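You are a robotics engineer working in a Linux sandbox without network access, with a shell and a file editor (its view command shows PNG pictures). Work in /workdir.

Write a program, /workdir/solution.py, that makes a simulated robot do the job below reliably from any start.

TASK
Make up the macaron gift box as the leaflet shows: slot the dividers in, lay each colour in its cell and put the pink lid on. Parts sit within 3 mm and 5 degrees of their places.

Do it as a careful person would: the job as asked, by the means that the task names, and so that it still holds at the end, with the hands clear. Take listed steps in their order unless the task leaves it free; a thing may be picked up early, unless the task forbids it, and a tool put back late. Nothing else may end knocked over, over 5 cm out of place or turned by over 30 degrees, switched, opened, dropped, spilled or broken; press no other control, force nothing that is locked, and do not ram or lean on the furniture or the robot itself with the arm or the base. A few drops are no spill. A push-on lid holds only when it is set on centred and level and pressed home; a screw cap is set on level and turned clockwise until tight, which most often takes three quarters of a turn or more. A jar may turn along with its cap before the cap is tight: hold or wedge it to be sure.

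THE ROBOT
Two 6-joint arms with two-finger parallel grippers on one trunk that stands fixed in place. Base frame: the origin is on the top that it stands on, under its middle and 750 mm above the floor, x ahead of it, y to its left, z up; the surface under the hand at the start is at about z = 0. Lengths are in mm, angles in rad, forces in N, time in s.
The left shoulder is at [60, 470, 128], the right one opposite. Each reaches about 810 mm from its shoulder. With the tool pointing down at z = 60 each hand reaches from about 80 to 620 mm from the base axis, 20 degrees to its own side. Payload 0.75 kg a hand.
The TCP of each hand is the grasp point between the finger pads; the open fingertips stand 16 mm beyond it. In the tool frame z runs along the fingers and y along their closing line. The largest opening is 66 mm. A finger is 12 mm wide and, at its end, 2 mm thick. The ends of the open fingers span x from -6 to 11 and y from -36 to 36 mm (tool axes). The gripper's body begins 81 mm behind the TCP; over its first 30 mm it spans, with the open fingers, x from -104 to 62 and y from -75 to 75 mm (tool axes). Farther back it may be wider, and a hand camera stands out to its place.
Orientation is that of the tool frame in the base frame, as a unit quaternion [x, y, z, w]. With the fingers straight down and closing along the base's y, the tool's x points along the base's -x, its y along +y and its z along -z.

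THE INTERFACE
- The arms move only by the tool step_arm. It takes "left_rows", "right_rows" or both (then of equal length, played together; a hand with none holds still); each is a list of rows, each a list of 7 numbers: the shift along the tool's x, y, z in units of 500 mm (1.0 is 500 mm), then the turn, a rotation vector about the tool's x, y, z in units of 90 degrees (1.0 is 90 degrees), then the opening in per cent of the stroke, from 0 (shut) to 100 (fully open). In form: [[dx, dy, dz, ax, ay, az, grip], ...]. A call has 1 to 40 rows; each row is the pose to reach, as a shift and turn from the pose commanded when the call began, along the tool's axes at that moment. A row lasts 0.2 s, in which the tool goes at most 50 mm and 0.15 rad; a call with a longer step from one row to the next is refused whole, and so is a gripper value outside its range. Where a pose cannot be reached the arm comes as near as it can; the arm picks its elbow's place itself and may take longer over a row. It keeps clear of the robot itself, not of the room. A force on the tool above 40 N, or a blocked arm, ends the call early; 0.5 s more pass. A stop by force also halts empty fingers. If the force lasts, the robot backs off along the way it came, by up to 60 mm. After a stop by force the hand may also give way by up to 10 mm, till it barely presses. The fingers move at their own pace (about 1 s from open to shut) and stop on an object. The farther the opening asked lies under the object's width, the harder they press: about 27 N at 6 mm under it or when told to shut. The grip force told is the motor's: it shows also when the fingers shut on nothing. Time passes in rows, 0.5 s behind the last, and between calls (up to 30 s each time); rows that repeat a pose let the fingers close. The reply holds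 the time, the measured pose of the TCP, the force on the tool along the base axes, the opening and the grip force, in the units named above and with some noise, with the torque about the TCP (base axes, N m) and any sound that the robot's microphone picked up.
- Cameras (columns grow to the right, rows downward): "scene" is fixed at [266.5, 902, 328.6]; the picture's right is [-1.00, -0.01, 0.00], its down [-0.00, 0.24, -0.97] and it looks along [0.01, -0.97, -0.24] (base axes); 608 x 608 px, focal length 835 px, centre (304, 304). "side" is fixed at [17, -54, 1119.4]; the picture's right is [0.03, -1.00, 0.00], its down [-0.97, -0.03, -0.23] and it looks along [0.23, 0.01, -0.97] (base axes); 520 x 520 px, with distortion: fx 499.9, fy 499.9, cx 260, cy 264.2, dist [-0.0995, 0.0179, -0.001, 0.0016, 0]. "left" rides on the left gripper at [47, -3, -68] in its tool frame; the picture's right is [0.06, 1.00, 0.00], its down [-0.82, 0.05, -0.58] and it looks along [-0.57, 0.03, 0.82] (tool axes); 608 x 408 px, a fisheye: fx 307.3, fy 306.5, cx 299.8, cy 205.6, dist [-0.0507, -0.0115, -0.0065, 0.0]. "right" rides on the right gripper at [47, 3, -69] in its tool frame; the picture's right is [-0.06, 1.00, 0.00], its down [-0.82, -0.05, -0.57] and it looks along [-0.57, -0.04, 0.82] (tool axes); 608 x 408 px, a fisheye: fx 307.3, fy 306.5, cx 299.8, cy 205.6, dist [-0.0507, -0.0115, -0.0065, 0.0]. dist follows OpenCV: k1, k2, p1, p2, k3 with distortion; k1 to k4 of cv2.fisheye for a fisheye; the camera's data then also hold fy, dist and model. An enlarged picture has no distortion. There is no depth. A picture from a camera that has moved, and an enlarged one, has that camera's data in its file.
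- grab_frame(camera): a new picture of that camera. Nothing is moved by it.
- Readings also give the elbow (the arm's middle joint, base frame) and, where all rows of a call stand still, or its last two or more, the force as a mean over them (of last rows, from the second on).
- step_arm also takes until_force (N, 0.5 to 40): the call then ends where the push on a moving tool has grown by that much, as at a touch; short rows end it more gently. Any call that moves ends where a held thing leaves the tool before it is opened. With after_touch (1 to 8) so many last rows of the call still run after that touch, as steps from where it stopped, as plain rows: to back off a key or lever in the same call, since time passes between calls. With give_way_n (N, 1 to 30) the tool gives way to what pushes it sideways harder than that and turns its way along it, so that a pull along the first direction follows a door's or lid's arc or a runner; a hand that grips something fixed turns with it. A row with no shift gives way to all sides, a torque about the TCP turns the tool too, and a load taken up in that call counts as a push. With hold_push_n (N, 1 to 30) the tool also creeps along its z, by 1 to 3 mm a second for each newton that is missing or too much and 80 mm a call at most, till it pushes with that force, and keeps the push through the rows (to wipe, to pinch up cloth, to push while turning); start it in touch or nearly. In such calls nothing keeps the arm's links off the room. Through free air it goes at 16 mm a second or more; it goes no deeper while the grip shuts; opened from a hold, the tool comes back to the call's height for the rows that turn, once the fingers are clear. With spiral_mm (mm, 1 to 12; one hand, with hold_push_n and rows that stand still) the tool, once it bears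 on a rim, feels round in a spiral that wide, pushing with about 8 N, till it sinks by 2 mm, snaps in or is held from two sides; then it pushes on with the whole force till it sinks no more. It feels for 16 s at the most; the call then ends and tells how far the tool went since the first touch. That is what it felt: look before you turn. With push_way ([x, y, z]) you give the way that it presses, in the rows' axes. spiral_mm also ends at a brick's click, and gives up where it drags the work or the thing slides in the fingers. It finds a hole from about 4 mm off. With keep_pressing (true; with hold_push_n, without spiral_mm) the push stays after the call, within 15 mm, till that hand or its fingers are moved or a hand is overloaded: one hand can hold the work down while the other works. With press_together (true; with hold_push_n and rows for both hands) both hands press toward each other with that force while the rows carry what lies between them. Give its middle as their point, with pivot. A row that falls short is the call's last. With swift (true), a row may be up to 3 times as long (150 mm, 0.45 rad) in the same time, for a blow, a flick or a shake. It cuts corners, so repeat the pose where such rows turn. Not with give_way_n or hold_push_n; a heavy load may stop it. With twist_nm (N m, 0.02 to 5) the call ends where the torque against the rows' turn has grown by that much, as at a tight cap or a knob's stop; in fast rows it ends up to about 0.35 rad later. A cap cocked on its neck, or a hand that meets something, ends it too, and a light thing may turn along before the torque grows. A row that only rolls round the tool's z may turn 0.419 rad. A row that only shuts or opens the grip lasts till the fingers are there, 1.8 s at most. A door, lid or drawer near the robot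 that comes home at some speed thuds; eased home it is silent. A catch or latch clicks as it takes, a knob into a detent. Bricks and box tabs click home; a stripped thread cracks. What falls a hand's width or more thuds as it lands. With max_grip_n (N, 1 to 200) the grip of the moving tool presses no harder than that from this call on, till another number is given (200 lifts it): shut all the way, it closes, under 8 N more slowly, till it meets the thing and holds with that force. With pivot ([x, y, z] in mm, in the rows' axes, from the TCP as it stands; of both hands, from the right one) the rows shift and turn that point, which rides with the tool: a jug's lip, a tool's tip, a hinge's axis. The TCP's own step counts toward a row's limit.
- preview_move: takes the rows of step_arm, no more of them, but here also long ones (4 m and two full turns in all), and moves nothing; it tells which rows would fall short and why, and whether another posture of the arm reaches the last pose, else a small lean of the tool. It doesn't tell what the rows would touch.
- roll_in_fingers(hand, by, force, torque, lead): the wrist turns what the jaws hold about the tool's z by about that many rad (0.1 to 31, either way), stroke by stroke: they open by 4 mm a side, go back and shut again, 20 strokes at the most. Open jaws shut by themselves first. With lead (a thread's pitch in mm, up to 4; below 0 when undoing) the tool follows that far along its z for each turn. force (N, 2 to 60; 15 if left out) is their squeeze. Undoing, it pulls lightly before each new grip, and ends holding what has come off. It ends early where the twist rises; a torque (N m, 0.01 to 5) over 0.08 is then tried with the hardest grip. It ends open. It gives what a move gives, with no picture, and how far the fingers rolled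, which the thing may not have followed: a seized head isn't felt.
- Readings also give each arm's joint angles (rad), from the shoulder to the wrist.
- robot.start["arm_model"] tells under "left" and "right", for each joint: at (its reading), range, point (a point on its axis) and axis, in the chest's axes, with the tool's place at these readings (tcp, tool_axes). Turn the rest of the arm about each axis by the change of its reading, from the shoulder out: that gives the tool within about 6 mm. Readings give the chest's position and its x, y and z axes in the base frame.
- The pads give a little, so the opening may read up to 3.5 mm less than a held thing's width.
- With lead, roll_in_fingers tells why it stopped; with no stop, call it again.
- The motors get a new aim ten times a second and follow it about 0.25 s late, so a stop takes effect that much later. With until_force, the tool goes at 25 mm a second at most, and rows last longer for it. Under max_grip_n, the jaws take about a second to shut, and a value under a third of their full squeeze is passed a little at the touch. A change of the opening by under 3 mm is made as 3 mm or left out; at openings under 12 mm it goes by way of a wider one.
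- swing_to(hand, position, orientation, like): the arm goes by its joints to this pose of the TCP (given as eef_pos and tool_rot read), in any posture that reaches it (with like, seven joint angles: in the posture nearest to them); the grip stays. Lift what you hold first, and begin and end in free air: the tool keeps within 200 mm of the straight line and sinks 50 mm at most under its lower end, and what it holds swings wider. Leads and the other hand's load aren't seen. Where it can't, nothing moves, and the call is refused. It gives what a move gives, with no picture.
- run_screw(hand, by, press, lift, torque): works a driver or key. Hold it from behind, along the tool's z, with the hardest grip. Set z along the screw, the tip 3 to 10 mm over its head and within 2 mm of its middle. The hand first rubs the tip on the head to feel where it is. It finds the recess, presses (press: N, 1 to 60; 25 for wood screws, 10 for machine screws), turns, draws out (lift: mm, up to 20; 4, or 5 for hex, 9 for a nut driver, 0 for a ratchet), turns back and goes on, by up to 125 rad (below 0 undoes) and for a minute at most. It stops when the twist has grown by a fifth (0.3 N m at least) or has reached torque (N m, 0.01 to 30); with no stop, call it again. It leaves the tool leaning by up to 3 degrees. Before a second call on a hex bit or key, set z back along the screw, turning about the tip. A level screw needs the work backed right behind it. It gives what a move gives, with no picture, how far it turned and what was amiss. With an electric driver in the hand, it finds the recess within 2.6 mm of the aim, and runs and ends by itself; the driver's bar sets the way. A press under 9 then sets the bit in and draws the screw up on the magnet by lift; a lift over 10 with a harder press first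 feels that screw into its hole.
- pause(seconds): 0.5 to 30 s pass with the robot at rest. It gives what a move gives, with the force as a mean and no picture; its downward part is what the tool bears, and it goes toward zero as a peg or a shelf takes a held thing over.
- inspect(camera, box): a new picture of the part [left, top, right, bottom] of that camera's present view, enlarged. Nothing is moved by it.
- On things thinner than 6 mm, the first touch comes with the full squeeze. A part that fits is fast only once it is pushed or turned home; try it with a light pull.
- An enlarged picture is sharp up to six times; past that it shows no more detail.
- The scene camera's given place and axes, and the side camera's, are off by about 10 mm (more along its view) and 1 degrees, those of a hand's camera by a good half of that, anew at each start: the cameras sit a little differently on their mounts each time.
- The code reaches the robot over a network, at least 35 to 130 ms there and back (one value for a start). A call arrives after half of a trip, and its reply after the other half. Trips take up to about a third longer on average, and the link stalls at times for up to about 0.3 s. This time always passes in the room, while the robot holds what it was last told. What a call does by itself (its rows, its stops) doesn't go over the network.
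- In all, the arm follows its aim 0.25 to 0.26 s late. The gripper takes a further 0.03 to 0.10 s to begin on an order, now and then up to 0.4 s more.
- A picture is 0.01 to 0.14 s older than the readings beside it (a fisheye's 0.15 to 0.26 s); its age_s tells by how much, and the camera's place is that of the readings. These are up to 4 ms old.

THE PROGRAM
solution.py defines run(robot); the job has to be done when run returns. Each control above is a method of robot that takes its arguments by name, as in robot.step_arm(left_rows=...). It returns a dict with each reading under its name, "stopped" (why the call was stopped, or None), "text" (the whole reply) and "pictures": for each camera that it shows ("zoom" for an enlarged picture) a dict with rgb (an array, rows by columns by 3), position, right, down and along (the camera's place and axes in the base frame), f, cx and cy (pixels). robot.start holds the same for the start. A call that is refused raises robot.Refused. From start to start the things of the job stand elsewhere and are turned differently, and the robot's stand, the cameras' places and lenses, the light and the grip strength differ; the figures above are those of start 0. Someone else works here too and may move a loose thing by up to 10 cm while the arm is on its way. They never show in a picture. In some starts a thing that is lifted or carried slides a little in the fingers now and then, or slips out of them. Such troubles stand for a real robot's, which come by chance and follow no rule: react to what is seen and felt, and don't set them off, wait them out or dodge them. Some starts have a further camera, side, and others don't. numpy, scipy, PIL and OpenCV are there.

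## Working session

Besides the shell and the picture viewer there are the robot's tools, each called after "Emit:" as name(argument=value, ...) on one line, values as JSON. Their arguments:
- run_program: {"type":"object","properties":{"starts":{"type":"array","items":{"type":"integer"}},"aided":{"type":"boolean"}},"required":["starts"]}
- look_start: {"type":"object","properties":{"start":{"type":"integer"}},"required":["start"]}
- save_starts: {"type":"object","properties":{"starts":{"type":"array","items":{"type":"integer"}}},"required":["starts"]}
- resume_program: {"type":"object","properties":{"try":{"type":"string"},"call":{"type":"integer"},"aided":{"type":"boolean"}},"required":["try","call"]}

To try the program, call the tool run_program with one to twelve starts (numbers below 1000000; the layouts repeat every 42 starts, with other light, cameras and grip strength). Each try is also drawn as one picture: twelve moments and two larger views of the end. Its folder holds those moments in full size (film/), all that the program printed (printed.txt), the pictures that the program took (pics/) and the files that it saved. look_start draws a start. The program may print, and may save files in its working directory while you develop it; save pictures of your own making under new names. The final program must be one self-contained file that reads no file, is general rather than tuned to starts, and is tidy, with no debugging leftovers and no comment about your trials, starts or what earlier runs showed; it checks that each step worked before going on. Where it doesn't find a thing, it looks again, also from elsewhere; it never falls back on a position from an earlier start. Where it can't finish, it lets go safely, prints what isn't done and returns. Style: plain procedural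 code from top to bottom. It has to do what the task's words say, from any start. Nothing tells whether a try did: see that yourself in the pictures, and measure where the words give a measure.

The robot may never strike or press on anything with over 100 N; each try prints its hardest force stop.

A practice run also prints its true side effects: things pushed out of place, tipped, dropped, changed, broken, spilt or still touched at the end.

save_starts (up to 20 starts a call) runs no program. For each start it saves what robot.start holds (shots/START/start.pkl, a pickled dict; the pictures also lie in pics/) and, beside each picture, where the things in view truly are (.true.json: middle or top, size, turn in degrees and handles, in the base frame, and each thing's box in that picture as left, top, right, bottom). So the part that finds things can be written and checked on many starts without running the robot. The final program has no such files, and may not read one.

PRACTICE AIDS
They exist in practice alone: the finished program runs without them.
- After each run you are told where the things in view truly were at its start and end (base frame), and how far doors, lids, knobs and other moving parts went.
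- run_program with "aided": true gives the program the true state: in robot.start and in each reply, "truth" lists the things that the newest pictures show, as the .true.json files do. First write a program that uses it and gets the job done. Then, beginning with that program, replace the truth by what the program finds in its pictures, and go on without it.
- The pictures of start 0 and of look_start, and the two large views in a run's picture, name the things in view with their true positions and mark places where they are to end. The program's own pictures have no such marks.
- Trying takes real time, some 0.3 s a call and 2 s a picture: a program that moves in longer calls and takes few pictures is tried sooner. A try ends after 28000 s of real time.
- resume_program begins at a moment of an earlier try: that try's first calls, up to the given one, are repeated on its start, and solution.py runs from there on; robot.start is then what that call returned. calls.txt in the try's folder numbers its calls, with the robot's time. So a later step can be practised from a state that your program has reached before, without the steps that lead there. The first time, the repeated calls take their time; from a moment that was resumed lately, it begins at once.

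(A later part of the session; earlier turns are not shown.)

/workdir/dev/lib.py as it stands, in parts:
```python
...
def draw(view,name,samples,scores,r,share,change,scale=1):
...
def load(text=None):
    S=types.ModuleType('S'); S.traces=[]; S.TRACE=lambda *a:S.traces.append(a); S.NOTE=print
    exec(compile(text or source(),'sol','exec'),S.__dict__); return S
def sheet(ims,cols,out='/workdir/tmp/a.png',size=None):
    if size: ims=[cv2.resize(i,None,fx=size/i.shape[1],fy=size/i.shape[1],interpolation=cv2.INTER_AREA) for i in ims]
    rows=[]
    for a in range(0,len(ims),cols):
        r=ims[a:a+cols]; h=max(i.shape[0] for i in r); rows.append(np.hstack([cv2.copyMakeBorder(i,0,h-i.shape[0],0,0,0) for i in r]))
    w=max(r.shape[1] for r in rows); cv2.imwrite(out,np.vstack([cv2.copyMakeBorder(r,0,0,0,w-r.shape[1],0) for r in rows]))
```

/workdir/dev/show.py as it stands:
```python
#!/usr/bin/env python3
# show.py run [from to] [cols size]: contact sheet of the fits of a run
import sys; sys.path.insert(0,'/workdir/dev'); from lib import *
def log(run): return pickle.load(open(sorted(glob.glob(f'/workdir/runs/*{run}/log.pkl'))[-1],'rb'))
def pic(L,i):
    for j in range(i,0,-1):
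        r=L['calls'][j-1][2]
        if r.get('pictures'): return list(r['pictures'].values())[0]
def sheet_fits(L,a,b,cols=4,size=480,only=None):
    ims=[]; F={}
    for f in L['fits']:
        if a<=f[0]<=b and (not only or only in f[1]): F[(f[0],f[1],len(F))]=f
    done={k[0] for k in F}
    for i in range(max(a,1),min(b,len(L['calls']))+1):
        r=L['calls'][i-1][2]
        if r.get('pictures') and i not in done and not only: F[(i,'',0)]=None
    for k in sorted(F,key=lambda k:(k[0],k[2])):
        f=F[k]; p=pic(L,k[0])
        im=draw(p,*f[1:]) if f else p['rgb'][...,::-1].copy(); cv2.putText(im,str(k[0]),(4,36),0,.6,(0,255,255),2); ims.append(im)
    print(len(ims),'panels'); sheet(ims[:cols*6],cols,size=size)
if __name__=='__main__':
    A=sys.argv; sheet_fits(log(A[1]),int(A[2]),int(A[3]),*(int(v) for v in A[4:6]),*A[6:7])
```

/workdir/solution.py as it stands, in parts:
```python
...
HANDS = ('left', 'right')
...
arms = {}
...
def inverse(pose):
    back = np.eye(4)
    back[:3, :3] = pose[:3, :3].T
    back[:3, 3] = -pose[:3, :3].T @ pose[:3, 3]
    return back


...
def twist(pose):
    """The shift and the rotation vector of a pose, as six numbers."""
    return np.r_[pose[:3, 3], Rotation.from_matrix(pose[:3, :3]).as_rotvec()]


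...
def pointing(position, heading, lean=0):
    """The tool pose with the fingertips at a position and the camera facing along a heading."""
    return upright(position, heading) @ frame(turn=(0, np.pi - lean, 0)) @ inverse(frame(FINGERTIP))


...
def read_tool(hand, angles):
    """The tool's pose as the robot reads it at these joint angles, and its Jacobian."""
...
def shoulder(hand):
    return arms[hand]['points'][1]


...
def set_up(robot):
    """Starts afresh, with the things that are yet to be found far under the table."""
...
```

```bash
cd /workdir && cp -r src old/src_018 && (cat src/*.py | grep -v '#dev$'; cat <<'E'

def run(robot):
    import re
    set_up(robot)
    out = []
    for hand in HANDS:
      side = 1 if hand == 'right' else -1
      back = inverse(read_tool(hand, arms[hand]['angles'])[0])
      for b in (0.8, 1.3):
        for rel in range(-180, 180, 30):
            if hand == 'left' and b > 1: continue
            bb = b * side
            h = bb + np.radians(rel)
            rs = list(range(240, 119, -5))
            mid = pointing(shoulder(hand) * (1, 1, 0) + (260 * np.cos(bb), 260 * np.sin(bb), 120), bb + np.radians(rel) / 2)
            poses = [mid] + [pointing(shoulder(hand) * (1, 1, 0) + (r * np.cos(bb), r * np.sin(bb), 19), h) for r in rs]
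            rows = [(twist(back @ p) / np.repeat((500, np.pi / 2), 3)).tolist() + [30] for p in poses]
            try:
                t = robot.preview_move(**{hand + '_rows': rows})['text']
            except robot.Refused as e:
                t = 'REFUSED ' + str(e)
            out.append(f'{hand} {b} {rel} :: {t}')
    open('map.txt', 'w').write('\n'.join(out))
E
) > solution.py
```

```text
(no output)
```

Emit:
run_program(starts=[15])

```text
start 15: the program ran to its end; ended at 4 s after 36 calls; force stops 0; side effects: none; picture: runs/019_start15/film.png
truly, at the start (base frame, mm): gift box middle [283.0, -2.0, 13.0], turned -70.0 degrees; long divider middle [266.0, -369.0, 20.0], turned -102.0 degrees; short divider middle [173.0, -349.0, 20.0], turned -102.0 degrees; short divider middle [204.0, -355.0, 20.0], turned -102.0 degrees; short divider middle [235.0, -362.0, 20.0], turned -102.0 degrees; red macaron middle [367.0, 262.0, 17.0], turned -95.0 degrees; orange macaron middle [433.0, 183.0, 17.0], turned -58.0 degrees; blue macaron middle [301.0, 342.0, 17.0], turned -21.0 degrees; beige macaron middle [288.0, 196.0, 17.0], turned 16.0 degrees; blue macaron middle [360.0, 189.0, 17.0], turned -84.0 degrees; beige macaron middle [374.0, 335.0, 17.0], turned -47.0 degrees; red macaron middle [440.0, 255.0, 17.0], turned -10.0 degrees; orange macaron middle [295.0, 269.0, 17.0], turned 27.0 degrees; gift box lid middle [485.0, -420.0, 26.0], turned -75.0 degrees; square tray middle [367.0, 262.0, 6.0], turned -95.0 degrees; black macaron middle [447.0, 328.0, 17.0], turned -95.0 degrees
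truly, at the end (base frame, mm): gift box middle [283.0, -2.0, 13.0], turned -70.0 degrees; long divider middle [266.0, -369.0, 20.0], turned -102.0 degrees; short divider middle [173.0, -349.0, 20.0], turned -102.0 degrees; short divider middle [204.0, -355.0, 20.0], turned -102.0 degrees; short divider middle [235.0, -362.0, 20.0], turned -102.0 degrees; red macaron middle [367.0, 262.0, 17.0], turned -95.0 degrees; orange macaron middle [433.0, 183.0, 17.0], turned -58.0 degrees; blue macaron middle [301.0, 342.0, 17.0], turned -21.0 degrees; beige macaron middle [288.0, 196.0, 17.0], turned 16.0 degrees; blue macaron middle [360.0, 189.0, 17.0], turned -84.0 degrees; beige macaron middle [374.0, 335.0, 17.0], turned -47.0 degrees; red macaron middle [440.0, 255.0, 17.0], turned -10.0 degrees; orange macaron middle [295.0, 269.0, 17.0], turned 27.0 degrees; gift box lid middle [485.0, -420.0, 26.0], turned -75.0 degrees; square tray middle [367.0, 262.0, 6.0], turned -95.0 degrees; black macaron middle [447.0, 328.0, 17.0], turned -95.0 degrees
```

```bash
cd /workdir && cut -c1-330 runs/019_start15/map.txt | head -60
```

```text
left 0.8 -180 :: left hand would fall short: row 2, 3, 4, 5, 6, 7, 8, 9, 10, 11, 12, 13, 14, 15, 16, 17, 18, 19, 20, 21, 22, 23, 24, 25, 26 (row 2: joint 6 at its end (1 is at the shoulder); short by 2.0 mm and 0.052 rad; no clear posture reaches the last pose from here; it does with the tool turned by [0.0, 0.524, 0.0] rad abou
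left 0.8 -150 :: left hand would fall short: row 2, 3, 4, 5, 6, 7, 8, 9, 10, 11, 12, 13, 14, 15, 16, 17, 18, 19, 20, 21, 22, 23, 24, 25, 26 (row 2: joint 6 at its end (1 is at the shoulder); short by 12.0 mm and 0.593 rad; no clear posture reaches the last pose from here)
left 0.8 -120 :: left hand would fall short: row 16, 17, 18, 19, 20, 21, 22, 23, 24, 25, 26 (row 16: the arm would meet the robot's body; short by 7.0 mm and 0.0 rad; no clear posture reaches the last pose from here)
left 0.8 -90 :: left hand would fall short: row 17, 18, 19, 20, 21, 22, 23, 24, 25, 26 (row 17: the arm would meet the robot's body; short by 8.0 mm and 0.0 rad; no clear posture reaches the last pose from here)
left 0.8 -60 :: left hand would fall short: row 16, 17, 18, 19, 20, 21, 22, 23, 24, 25, 26 (row 16: the arm would meet the robot's body; short by 4.0 mm and 0.0 rad; no clear posture reaches the last pose from here)
left 0.8 -30 :: left hand would fall short: row 22, 23, 24, 25, 26 (row 22: the arm would meet the robot's body; short by 7.0 mm and 0.0 rad; no clear posture reaches the last pose from here)
left 0.8 0 :: left hand would fall short: row 25, 26 (row 25: the arm would meet the robot's body; short by 4.0 mm and 0.0 rad; no clear posture reaches the last pose from here; it does with the tool turned by [0.0, 0.262, 0.0] rad about the base axes)
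left 0.8 30 :: left hand would fall short: row 20, 21, 22, 23, 24, 25, 26 (row 20: the arm would meet the robot's body; short by 7.0 mm and 0.0 rad; no clear posture reaches the last pose from here)
left 0.8 60 :: left hand would fall short: row 16, 17, 18, 19, 20, 21, 22, 23, 24, 25, 26 (row 16: the arm would meet the robot's body; short by 6.0 mm and 0.0 rad; no clear posture reaches the last pose from here)
left 0.8 90 :: left hand would fall short: row 17, 18, 19, 20, 21, 22, 23, 24, 25, 26 (row 17: the arm would meet the robot's body; short by 6.0 mm and 0.0 rad; no clear posture reaches the last pose from here)
left 0.8 120 :: left hand would fall short: row 16, 17, 18, 19, 20, 21, 22, 23, 24, 25, 26 (row 16: the arm would meet the robot's body; short by 7.0 mm and 0.0 rad; no clear posture reaches the last pose from here)
left 0.8 150 :: left hand would fall short: row 21, 22, 23, 24, 25, 26 (row 21: the arm would meet the robot's body; short by 7.0 mm and 0.0 rad; no clear posture reaches the last pose from here)
right 0.8 -180 :: right hand would fall short: row 2, 3, 4, 5, 6, 7, 8, 9, 10, 11, 12, 13, 14, 15, 16, 17, 18, 19, 20, 21, 22, 23, 24, 25, 26 (row 2: joint 6 at its end (1 is at the shoulder); short by 4.0 mm and 0.052 rad; no clear posture reaches the last pose from here; it does with the tool turned by [-0.524, 0.0, 0.0] rad a
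right 0.8 -150 :: right hand would fall short: row 21, 22, 23, 24, 25, 26 (row 21: the arm would meet the robot's body; short by 6.0 mm and 0.0 rad; no clear posture reaches the last pose from here)
right 0.8 -120 :: right hand would fall short: row 16, 17, 18, 19, 20, 21, 22, 23, 24, 25, 26 (row 16: the arm would meet the robot's body; short by 7.0 mm and 0.0 rad; no clear posture reaches the last pose from here)
right 0.8 -90 :: right hand would fall short: row 17, 18, 19, 20, 21, 22, 23, 24, 25, 26 (row 17: the arm would meet the robot's body; short by 7.0 mm and 0.0 rad; no clear posture reaches the last pose from here)
right 0.8 -60 :: right hand would fall short: row 16, 17, 18, 19, 20, 21, 22, 23, 24, 25, 26 (row 16: the arm would meet the robot's body; short by 6.0 mm and 0.0 rad; no clear posture reaches the last pose from here)
right 0.8 -30 :: right hand would fall short: row 20, 21, 22, 23, 24, 25, 26 (row 20: the arm would meet the robot's body; short by 8.0 mm and 0.0 rad; no clear posture reaches the last pose from here)
right 0.8 0 :: right hand would fall short: row 25, 26 (row 25: the arm would meet the robot's body; short by 6.0 mm and 0.0 rad; no clear posture reaches the last pose from here; it does with the tool turned by [-0.262, 0.0, 0.0] rad about the base axes)
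right 0.8 30 :: right hand would fall short: row 22, 23, 24, 25, 26 (row 22: the arm would meet the robot's body; short by 6.0 mm and 0.0 rad; no clear posture reaches the last pose from here)
right 0.8 60 :: right hand would fall short: row 16, 17, 18, 19, 20, 21, 22, 23, 24, 25, 26 (row 16: the arm would meet the robot's body; short by 5.0 mm and 0.0 rad; no clear posture reaches the last pose from here)
right 0.8 90 :: right hand would fall short: row 17, 18, 19, 20, 21, 22, 23, 24, 25, 26 (row 17: the arm would meet the robot's body; short by 8.0 mm and 0.0 rad; no clear posture reaches the last pose from here)
right 0.8 120 :: right hand would fall short: row 15, 16, 17, 18, 19, 20, 21, 22, 23, 24, 25, 26 (row 15: the arm would meet the robot's body; short by 3.0 mm and 0.0 rad; no clear posture reaches the last pose from here)
right 0.8 150 :: right hand would fall short: row 2, 3, 4, 5, 6, 7, 8, 9, 10, 11, 12, 13, 14, 15, 16, 17, 18, 19, 20, 21, 22, 23, 24, 25, 26 (row 2: joint 6 at its end (1 is at the shoulder); short by 12.0 mm and 0.593 rad; no clear posture reaches the last pose from here)
right 1.3 -180 :: right hand would fall short: row 2, 3, 4, 5, 6, 7, 8, 9, 10, 11, 12, 13, 14, 15, 16, 17, 18, 19, 20, 21, 22, 23, 24, 25, 26 (row 2: joint 6 at its end (1 is at the shoulder); short by 5.0 mm and 0.07 rad; no clear posture reaches the last pose from here; it does with the tool turned by [-0.227, -0.122, 0.0] rad
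right 1.3 -150 :: right hand would fall short: row 20, 21, 22, 23, 24, 25, 26 (row 20: the arm would meet the robot's body; short by 7.0 mm and 0.0 rad; no clear posture reaches the last pose from here)
right 1.3 -120 :: right hand would fall short: row 18, 19, 20, 21, 22, 23, 24, 25, 26 (row 18: the arm would meet the robot's body; short by 4.0 mm and 0.0 rad; no clear posture reaches the last pose from here)
right 1.3 -90 :: right hand would fall short: row 18, 19, 20, 21, 22, 23, 24, 25, 26 (row 18: the arm would meet the robot's body; short by 3.0 mm and 0.0 rad; no clear posture reaches the last pose from here)
right 1.3 -60 :: right hand would fall short: row 18, 19, 20, 21, 22, 23, 24, 25, 26 (row 18: the arm would meet the robot's body; short by 4.0 mm and 0.0 rad; no clear posture reaches the last pose from here)
right 1.3 -30 :: right hand would fall short: row 20, 21, 22, 23, 24, 25, 26 (row 20: the arm would meet the robot's body; short by 3.0 mm and 0.0 rad; no clear posture reaches the last pose from here)
right 1.3 0 :: right hand would fall short: row 26 (row 26: the arm would meet the robot's body; short by 7.0 mm and 0.0 rad; no clear posture reaches the last pose from here; it does with the tool turned by [-0.227, -0.122, 0.0] rad about the base axes)
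right 1.3 30 :: right hand would fall short: row 21, 22, 23, 24, 25, 26 (row 21: the arm would meet the robot's body; short by 7.0 mm and 0.0 rad; no clear posture reaches the last pose from here)
right 1.3 60 :: right hand would fall short: row 18, 19, 20, 21, 22, 23, 24, 25, 26 (row 18: the arm would meet the robot's body; short by 3.0 mm and 0.0 rad; no clear posture reaches the last pose from here)
right 1.3 90 :: right hand would fall short: row 18, 19, 20, 21, 22, 23, 24, 25, 26 (row 18: the arm would meet the robot's body; short by 3.0 mm and 0.0 rad; no clear posture reaches the last pose from here)
right 1.3 120 :: right hand would fall short: row 2, 3, 4, 5, 6, 7, 8, 9, 10, 11, 12, 13, 14, 15, 16, 17, 18, 19, 20, 21, 22, 23, 24, 25, 26 (row 2: joint 6 at its end (1 is at the shoulder); short by 22.0 mm and 1.117 rad; no clear posture reaches the last pose from here)
right 1.3 150 :: right hand would fall short: row 2, 3, 4, 5, 6, 7, 8, 9, 10, 11, 12, 13, 14, 15, 16, 17, 18, 19, 20, 21, 22, 23, 24, 25, 26 (row 2: joint 6 at its end (1 is at the shoulder); short by 13.0 mm and 0.593 rad; no clear posture reaches the last pose from here)
```

```bash
cd /workdir && awk -F'[][]' '$2>=274 && $2<=353' runs/018_start5/notes.txt | cut -c1-170; python3 dev/show.py 018_start5 280 335 4 480
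```

```text
[275] refine left red macaron 1 1.0 [ 1.99  0.16  2.77 -0.   -0.   -0.  ]
[280] take red macaron 1 40.0 [-0.78 -0.68  0.51]
[286] refine left box 0.97 [-1.28  0.2   0.05  0.04 -0.    0.21]
[286] refine left red macaron 1 0.77 [ 0.61 -0.02  0.05 -0.    0.    0.  ]
[287] carry [ 0.25  0.28  1.18  0.22  0.12 -0.08] 40.0
[289] refine left box 0.98 [-0.5  -0.07 -0.15 -0.06 -0.03  0.1 ]
[289] refine left red macaron 1 0.51 [ 1.55  0.2  -1.37 -0.    0.    0.  ]
[289] TROUBLE the red macaron 1 is not where it should be
[295] refine left box 0.98 [-1.31 -0.38 -0.29  0.02  0.17  0.01]
[295] refine left red macaron 1 0.88 [-0.28  0.08 -3.36  0.    0.   -0.  ]
[296] carry [ 0.2  -0.89  1.33 -0.32 -0.12 -0.03] 39.6
[298] refine left box 0.98 [-0.47 -0.2   0.09 -0.07 -0.06  0.18]
[298] refine left red macaron 1 0.54 [-0.18 -0.02  0.5   0.    0.   -0.  ]
[298] TROUBLE the red macaron 1 is not where it should be
[300] cut short left stopped in row 14 (left hand): the held thing left the tool; the commanded pose is now the measured one 
[300] TROUBLE the red macaron 1 slipped out of the fingers
[313] spot red macaron 1 [  0. 264.   4.] 0.44
[313] spot red macaron 1 [  0. 264.   4.] 0
[313] spot red macaron 1 [  0. 264.   4.] 0.81
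[315] refine left red macaron 1 1.0 [-1.13  0.75 -5.11  0.   -0.    0.  ]
[322] take red macaron 1 39.6 [1.51 0.87 1.58]
[328] refine left box 0.96 [-1.11 -0.36 -0.16  0.08 -0.02  0.21]
[328] refine left red macaron 1 0.93 [ 2.41  0.13 -4.6  -0.    0.   -0.  ]
[329] carry [ 1.4   0.28 -0.62 -0.07 -0.03  0.15] 39.6
[332] refine left box 0.99 [-0.65  0.17  0.48 -0.05 -0.01  0.07]
[332] refine left red macaron 1 0.53 [ 0.02  0.01  0.41  0.    0.   -0.  ]
[332] TROUBLE the red macaron 1 is not where it should be
[338] refine left box 0.97 [-1.27 -0.2  -0.12  0.08  0.11  0.2 ]
[338] refine left red macaron 1 0.98 [-0.13  0.06  0.07 -0.    0.   -0.  ]
[339] carry [ 0.29  0.56  0.64  0.03 -0.13 -0.06] 39.6
[345] refine left box 0.98 [-0.79  0.13  0.22 -0.05 -0.04  0.06]
[345] refine left red macaron 1 0.62 [-0.27 -0.12  0.65  0.    0.    0.  ]
[345] release [1.19 0.17 1.33]
[348] refine left box 0.97 [ 0.18 -0.28 -0.14  0.06 -0.07  0.05]
[348] refine left red macaron 1 0.63 [ 0.19  0.04 -0.19  0.    0.    0.  ]
[348] release [0.13 0.34 1.62]
[353] refine left box 0.97 [ 1.71  0.41  0.32 -0.12 -0.15 -0.35]
[353] refine left red macaron 1 0.81 [ 0.19 -0.12  0.26 -0.    0.   -0.  ]
[353] lies (25, 25) [-0.05  0.22  0.26]
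23 panels
```

View /workdir/tmp/a.png

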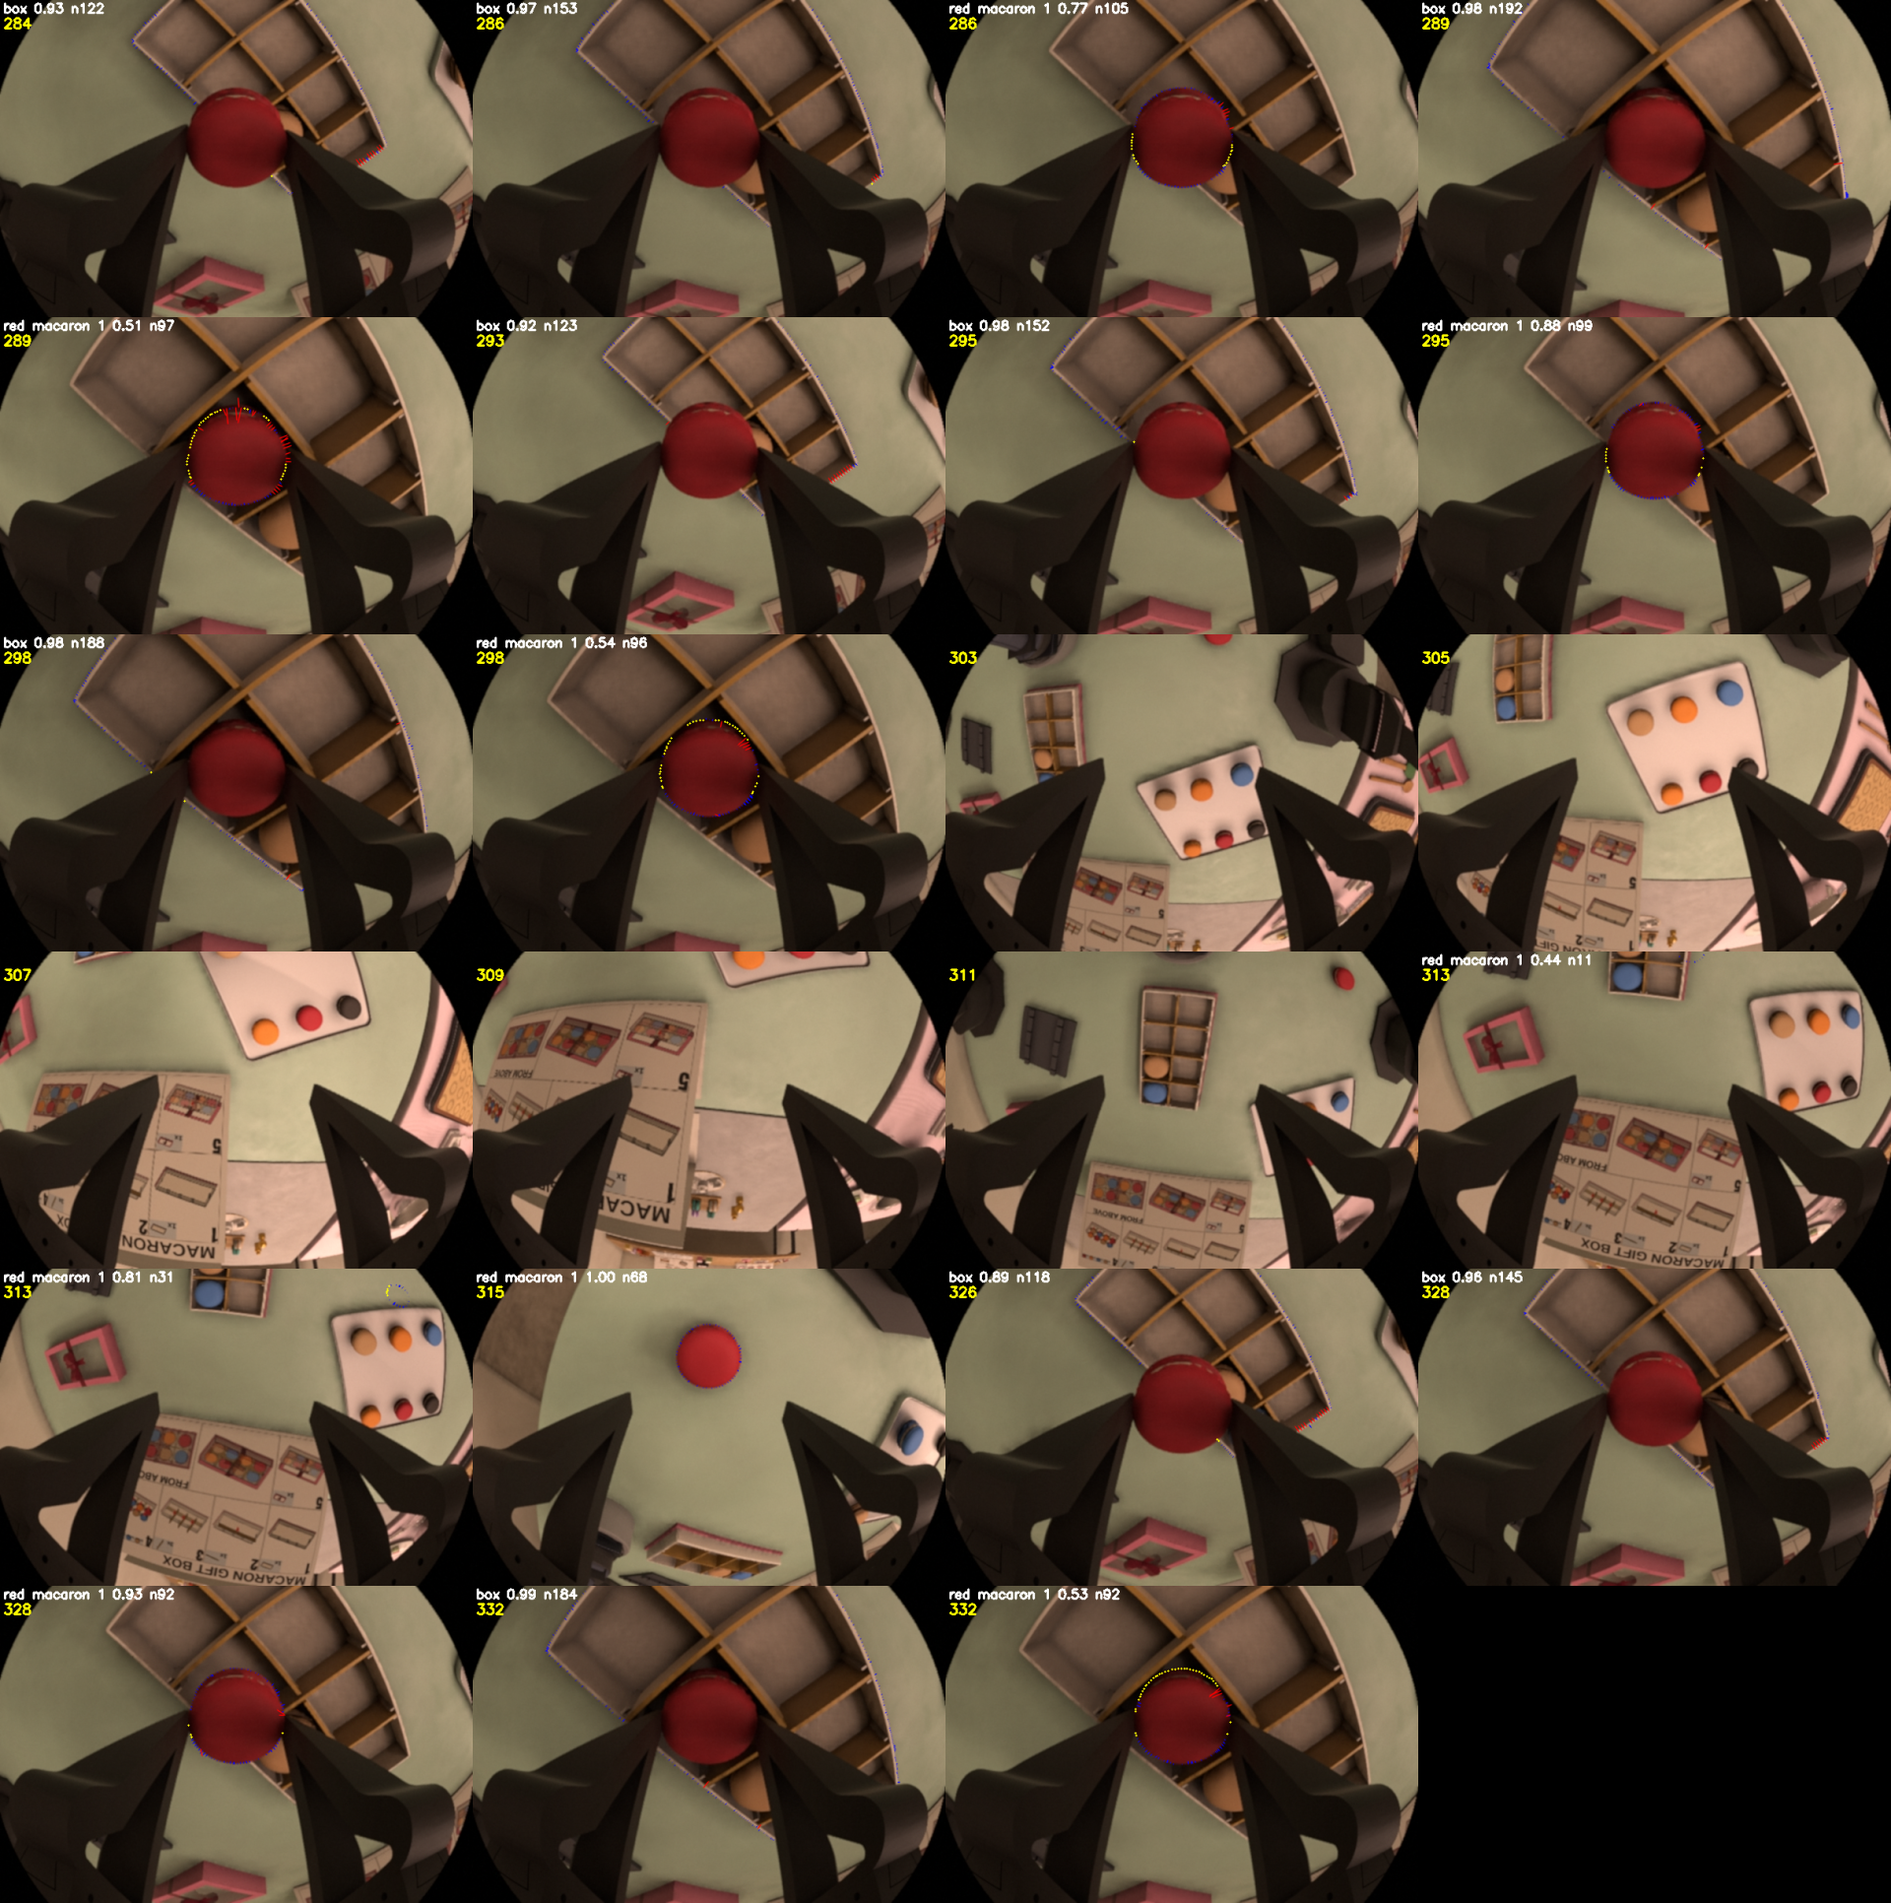

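```bash
cd /workdir && awk -F'[][]' '($2>=246 && $2<=272) || ($2>=304 && $2<=321) || ($2>=342 && $2<=368)|| ($2>=386 && $2<=418)' runs/018_start27/notes.txt | cut -c1-170; cat > tmp/q1.py <<'E'
import sys; sys.path.insert(0,'/workdir/dev'); from lib import *
L=pickle.load(open('/workdir/runs/018_start%s/log.pkl'%sys.argv[1],'rb'))
for a in sys.argv[2:]:
  a,b=map(int,a.split('-'))
  for i in range(a,b+1):
    n,k,r,st=L['calls'][i-1]
    if n=='step_arm':
        h='left' if 'left_rows' in k else 'right'
        print(i,h,len(k[h+'_rows']),r['clock'],r[h+'_eef_pos'],r[h+'_finger_gap'],r[h+'_grasp_force'],r[h+'_force'],r['stopped'],[l for l in r['text'].split('\n') if 'sound' in l or 'heard' in l])
    else: print(i,n)
E
python3 tmp/q1.py 27 247-256 343-351 389-397; python3 tmp/q1.py 5 298-301
```

```text
[246] refine left box 1.0 [ 0.59 -0.38 -0.05 -0.07  0.13 -0.01]
[246] refine left beige macaron 1 0.59 [ 0.73  0.    0.13  0.    0.   -0.  ]
[246] lies (-25, 25) [0.52 0.52 0.13]
[248] refine left red macaron 1 0.99 [ 0.69  0.29  1.44  0.   -0.    0.  ]
[253] take red macaron 1 39.5 [ 0.52 -0.87  1.33]
[254] cut short left stopped in row 7 (left hand): the held thing left the tool; the commanded pose is now the measured one 
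[254] TROUBLE the red macaron 1 slipped out of the fingers
[269] spot red macaron 1 [228. 224.   4.] 1.0
[271] refine left red macaron 1 1.0 [ 0.29  0.9   1.2   0.    0.   -0.  ]
[308] refine left box 0.99 [ 0.25  0.01 -0.67  0.05 -0.1   0.  ]
[308] refine left orange macaron 1 0.94 [-0.52 -0.03 -0.74  0.    0.   -0.  ]
[309] carry [ 1.08 -0.31  1.19 -0.03 -0.16 -0.21] 40.0
[311] refine left box 0.99 [ 0.24 -0.19  0.17  0.06 -0.05  0.08]
[311] refine left orange macaron 1 0.74 [-0.05 -0.07  0.54  0.   -0.   -0.  ]
[311] release [ 0.16 -0.14  1.71]
[316] refine left box 0.99 [-0.24  0.31  0.33  0.    0.09  0.09]
[316] refine left orange macaron 1 0.51 [ 0.37  0.06  0.02 -0.    0.    0.  ]
[316] TROUBLE the orange macaron 1 is not where it should be
[321] refine left box 0.97 [-0.04  0.21 -0.03 -0.01  0.04  0.06]
[321] refine left orange macaron 1 0.69 [ 0.45 -0.52  0.03  0.   -0.   -0.  ]
[321] lies (75, 25) [-0.05 -0.68  0.03]
[342] refine left box 1.0 [-0.12 -0.26  0.38 -0.03  0.02 -0.08]
[342] refine left red macaron 2 0.86 [ 0.16 -0.    0.27 -0.    0.    0.  ]
[342] lies (-75, -25) [ 0.11 -0.12  0.27]
[344] refine left orange macaron 2 1.0 [-0.47  0.76  1.91 -0.   -0.    0.  ]
[349] take orange macaron 2 39.8 [1.8  1.09 1.53]
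[350] cut short left stopped in row 7 (left hand): the held thing left the tool; the commanded pose is now the measured one 
[350] TROUBLE the orange macaron 2 slipped out of the fingers
[365] spot orange macaron 2 [140. 276.   4.] 0
[365] spot orange macaron 2 [140. 276.   4.] 0.93
[367] refine left orange macaron 2 1.0 [-0.29  1.29  1.91 -0.   -0.    0.  ]
[386] refine left box 1.0 [-0.38 -0.52 -0.07  0.14  0.07  0.02]
[386] refine left orange macaron 2 0.68 [ 0.85  0.16  0.17 -0.    0.    0.  ]
[386] lies (-25, -25) [ 0.72 -0.49  0.17]
[388] refine left blue macaron 2 1.0 [-0.32  0.15  2.03 -0.   -0.    0.  ]
[395] take blue macaron 2 39.5 [-1.58  0.06  0.07]
[396] cut short left stopped in row 7 (left hand): the held thing left the tool; the commanded pose is now the measured one 
[396] TROUBLE the blue macaron 2 slipped out of the fingers
[411] spot blue macaron 2 [ 56. 260.   4.] 1.0
[413] refine left blue macaron 2 0.76 [-0.44 -0.39  2.97 -0.   -0.    0.  ]
247 left 11 477.2 [227.2, 236.7, 90.1] 65.8 0.0 [0.6, -2.7, 0.0] None []
248 grab_frame
249 left 4 478.9 [227.0, 238.2, 53.6] 55.7 0.0 [-0.6, -1.8, 0.7] None []
250 left 4 480.4 [226.6, 238.3, 34.1] 55.7 0.1 [-0.3, 0.2, 1.3] None []
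251 left 2 481.5 [226.6, 238.2, 35.8] 55.7 0.2 [0.7, -1.9, -1.3] None []
252 left 3 483.7 [226.1, 239.2, 36.5] 39.5 4.2 [0.0, -0.5, -0.4] None []
253 left 1 484.6 [226.1, 239.2, 36.5] 39.5 4.3 [-0.2, -1.3, 0.1] None []
254 left 7 486.9 [226.8, 239.2, 78.3] 30.5 0.1 [-0.6, -0.4, -2.2] stopped in row 7 (left hand): the held thing left the tool; the commanded pose is now the measured one []
255 left 4 488.3 [228.1, 238.1, 103.7] 8.7 0.1 [0.0, -0.2, -1.9] None []
256 left 3 489.6 [228.5, 238.3, 125.5] 66.1 0.0 [0.8, -0.8, -1.9] None []
343 left 17 627.0 [88.7, 247.8, 89.6] 65.5 0.1 [0.7, -2.4, 0.3] None []
344 grab_frame
345 left 4 628.8 [87.7, 248.8, 54.8] 55.7 0.0 [0.2, 0.5, 1.4] None []
346 left 5 630.6 [87.7, 249.9, 33.6] 55.7 0.1 [0.1, -0.5, 1.7] None []
347 left 2 631.7 [87.4, 248.2, 35.7] 55.7 0.1 [-0.2, -0.1, -1.8] None []
348 left 3 634.2 [87.5, 246.7, 37.0] 39.8 2.5 [0.7, 0.0, -0.1] None []
349 left 1 635.1 [87.5, 246.6, 37.1] 39.8 2.9 [0.5, 0.1, 0.1] None []
350 left 7 638.5 [88.6, 245.1, 79.5] 8.7 0.0 [0.6, 0.0, 0.5] stopped in row 7 (left hand): the held thing left the tool; the commanded pose is now the measured one []
351 left 4 640.0 [88.9, 244.3, 102.6] 0.0 0.0 [-0.3, -0.6, -2.1] None []
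389 left 4 705.8 [94.4, 321.9, 53.4] 55.7 0.1 [-0.4, -0.8, 1.1] None []
390 left 4 707.3 [94.1, 321.7, 36.7] 55.7 0.1 [0.2, 0.2, 1.7] None []
391 left 2 708.5 [94.0, 320.6, 38.5] 55.7 0.0 [-0.6, -1.6, 0.0] None []
392 left 2 709.6 [94.7, 321.8, 36.9] 55.7 0.1 [0.5, 0.0, 0.3] None []
393 left 2 710.7 [94.2, 322.1, 36.5] 55.7 0.1 [-0.3, -0.3, 1.0] None []
394 left 3 713.1 [93.2, 322.1, 35.7] 39.5 3.0 [-0.6, -0.9, 2.2] None []
395 left 1 714.0 [93.2, 322.1, 35.7] 39.5 3.1 [-1.4, -1.2, 2.5] None []
396 left 7 716.1 [94.0, 320.9, 79.7] 29.7 0.1 [-0.3, -0.1, -1.8] stopped in row 7 (left hand): the held thing left the tool; the commanded pose is now the measured one []
397 left 4 717.7 [94.7, 319.4, 103.1] 0.0 0.1 [0.0, 0.9, -2.3] None []
298 grab_frame
299 left 7 571.0 [180.3, -20.6, 118.8] 39.6 2.9 [0.7, 0.0, -2.7] None []
300 left 19 574.5 [269.3, 339.7, 188.7] 29.5 0.1 [1.1, -2.0, 0.8] stopped in row 14 (left hand): the held thing left the tool; the commanded pose is now the measured one []
301 left 6 576.4 [288.4, 430.1, 207.8] 65.5 0.1 [-2.3, -0.7, -1.9] None []
```

```bash
cd /workdir && awk -F'[][]' '($2>=416 && $2<=470) || ($2>=525 && $2<=548)' runs/018_start5/notes.txt | cut -c1-170; grep spot runs/018_start5/notes.txt | head -14;  awk -F'[][]' '($2>=358 && $2<=382)' runs/018_start25/notes.txt | cut -c1-170; grep spot runs/018_start25/notes.txt | head -14; python3 tmp/q1.py 5 535-542; cat > tmp/q2.py <<'E'
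import sys; sys.path.insert(0,'/workdir/dev'); from show import *
ims=[]
for a in sys.argv[3:]:
    run,ks=a.split(':'); L=log(run)
    for k in map(int,ks.split(',')):
        F=[f for f in L['fits'] if f[0]==k]; p=pic(L,k)
        f=F[-1] if F else None
        im=draw(p,*f[1:]) if f else p['rgb'][...,::-1].copy(); cv2.putText(im,run[-7:]+' '+str(k),(4,36),0,.6,(0,255,255),2); ims.append(im)
sheet(ims,int(sys.argv[1]),size=int(sys.argv[2]))
E
python3 tmp/q2.py 3 600 018_start5:52,54,56,58,422,432,537,542 018_start25:362
```

```text
[417] refine left box 0.97 [-0.55  0.23  0.22  0.   -0.04  0.11]
[417] refine left orange macaron 2 0.78 [-0.01 -0.08 -0.02 -0.    0.   -0.  ]
[417] release [ 0.38 -0.83  1.2 ]
[422] refine left box 0.98 [ 1.87 -0.31  0.05 -0.    0.13 -0.2 ]
[422] refine left orange macaron 2 0.53 [-0.24  0.56  0.13 -0.    0.    0.  ]
[422] TROUBLE the orange macaron 2 is not where it should be
[428] refine left box 0.99 [ 0.1  -0.38 -0.01 -0.05 -0.06  0.05]
[428] refine left orange macaron 2 0.66 [-0.1  -0.15  0.03 -0.    0.   -0.  ]
[428] lies (-25, -25) [0.18 0.03 0.03]
[440] spot blue macaron 2 [240. 328.   4.] 0
[440] spot blue macaron 2 [240. 328.   4.] 0.55
[440] spot blue macaron 2 [240. 328.   4.] 0
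[440] TROUBLE the blue macaron 2 is not to be seen
[453] spot blue macaron 2 [240. 328.   4.] 0
[453] spot blue macaron 2 [240. 328.   4.] 0.52
[453] spot blue macaron 2 [240. 328.   4.] 0
[453] TROUBLE the blue macaron 2 is not to be seen
[466] spot blue macaron 2 [240. 332.   4.] 0
[466] spot blue macaron 2 [240. 332.   4.] 0.61
[468] refine left blue macaron 2 0.94 [ 3.24 -0.73  1.35  0.   -0.   -0.  ]
[527] watch box 0.84 [ 4.76  2.95 -6.12  1.29 -0.44  0.36]
[527] refine left lid 0.74 [-0.12  1.76 -2.5   0.33  0.38  0.38]
[527] lid [ 3.35 42.01]
[529] watch box 0.84 [ 5.29  2.72 -6.36  1.25 -0.47  0.44]
[529] refine left lid 0.76 [-0.58  0.38  0.46  0.07  0.1  -0.03]
[529] lid [ 1.47 31.13]
[530] carry [-0.08  0.39  0.    0.03  0.1   0.15] 18.0
[531] watch box 0.85 [ 5.75  1.86 -6.94  1.33 -0.5   0.4 ]
[531] refine left lid 0.8 [-0.66 -0.02  0.27 -0.05  0.03 -0.14]
[531] lid [ 0.86 12.55]
[532] carry [-1.14  0.    3.17  0.05  0.04  0.03] 18.0
[533] watch box 0.44 [-1.55  5.43 -3.06  1.03  0.14 -0.13]
[533] lid [1.15 1.29]
[534] carry [-1.18  0.41 11.2   0.37  0.04  0.02] 18.0
[535] watch box 0.44 [-1.2   5.61 -3.17  0.97  0.1  -0.09]
[535] lid [1.12 1.64]
[536] carry [-0.69  0.69  1.58  0.13  0.12  0.03] 18.0
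[537] watch box 0.29 [-7.66 12.79  3.24  1.58 -0.72  0.78]
[537] lid [0.75 1.92]
[542] watch box 0.29 [-7.45 12.47  3.03  1.66 -0.76  0.82]
[542] TROUBLE the lid is not to be seen on the box
[43] spot blue macaron 1 [372. 232.   4.] 0
[43] spot blue macaron 1 [372. 232.   4.] 0.97
[43] spot beige macaron 1 [308. 368.   4.] 0
[43] spot beige macaron 1 [308. 368.   4.] 1.0
[43] spot red macaron 1 [340. 300.   4.] 0
[43] spot red macaron 1 [340. 300.   4.] 1.0
[43] spot orange macaron 1 [440. 264.   4.] 0.6
[43] spot orange macaron 1 [440. 264.   4.] 1.0
[43] spot red macaron 2 [408. 332.   4.] 0.52
[43] spot red macaron 2 [408. 332.   4.] 0.97
[43] spot orange macaron 2 [272. 264.   4.] 0
[43] spot orange macaron 2 [272. 264.   4.] 0.97
[43] spot blue macaron 2 [240. 328.   4.] 0.52
[43] spot blue macaron 2 [240. 328.   4.] 0
[360] refine left box 0.98 [-0.43 -0.95  0.19 -0.01 -0.23  0.08]
[360] refine left blue macaron 2 0.76 [ 0.42 -0.02  0.12  0.   -0.    0.  ]
[360] lies (25, -25) [-0.31 -0.28  0.12]
[362] refine left beige macaron 2 0 [-0. -0.  0. -0.  0. -0.]
[362] TROUBLE the beige macaron 2 is no longer where it was
[377] spot beige macaron 2 [312. 208.   4.] 0
[377] spot beige macaron 2 [312. 208.   4.] 0
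[377] spot beige macaron 2 [312. 208.   4.] 1.0
[379] refine left beige macaron 2 0.99 [-1.01 -1.    1.63  0.    0.   -0.  ]
[43] spot blue macaron 1 [292. 184.   4.] 0
[43] spot blue macaron 1 [292. 184.   4.] 0
[43] spot blue macaron 1 [292. 184.   4.] 0.96
[43] spot beige macaron 1 [340. 328.   4.] 0
[43] spot beige macaron 1 [340. 328.   4.] 1.0
[43] spot red macaron 1 [316. 252.   4.] 0
[43] spot red macaron 1 [316. 252.   4.] 0.56
[43] spot red macaron 1 [316. 252.   4.] 0.94
[43] spot orange macaron 1 [360. 164.   4.] 0
[43] spot orange macaron 1 [360. 164.   4.] 1.0
[43] spot red macaron 2 [384. 232.   4.] 0
[43] spot red macaron 2 [384. 232.   4.] 1.0
[43] spot orange macaron 2 [248. 280.   4.] 0
[43] spot orange macaron 2 [248. 280.   4.] 1.0
535 inspect
536 right 2 940.7 [203.4, -3.5, 58.7] 18.0 24.2 [-1.5, -1.7, 0.7] None []
537 inspect
538 right 3 942.7 [204.0, -3.4, 58.8] 33.8 0.1 [-0.7, -3.6, -0.9] None []
539 right 1 943.5 [204.1, -3.3, 58.8] 33.8 0.1 [-0.9, -3.5, -0.3] None []
540 right 5 945.2 [204.6, -3.3, 83.1] 33.8 0.0 [-0.2, 1.5, -1.0] None []
541 right 3 946.4 [204.8, -3.7, 101.5] 65.9 0.1 [-0.9, 1.0, -1.4] None []
542 inspect
```

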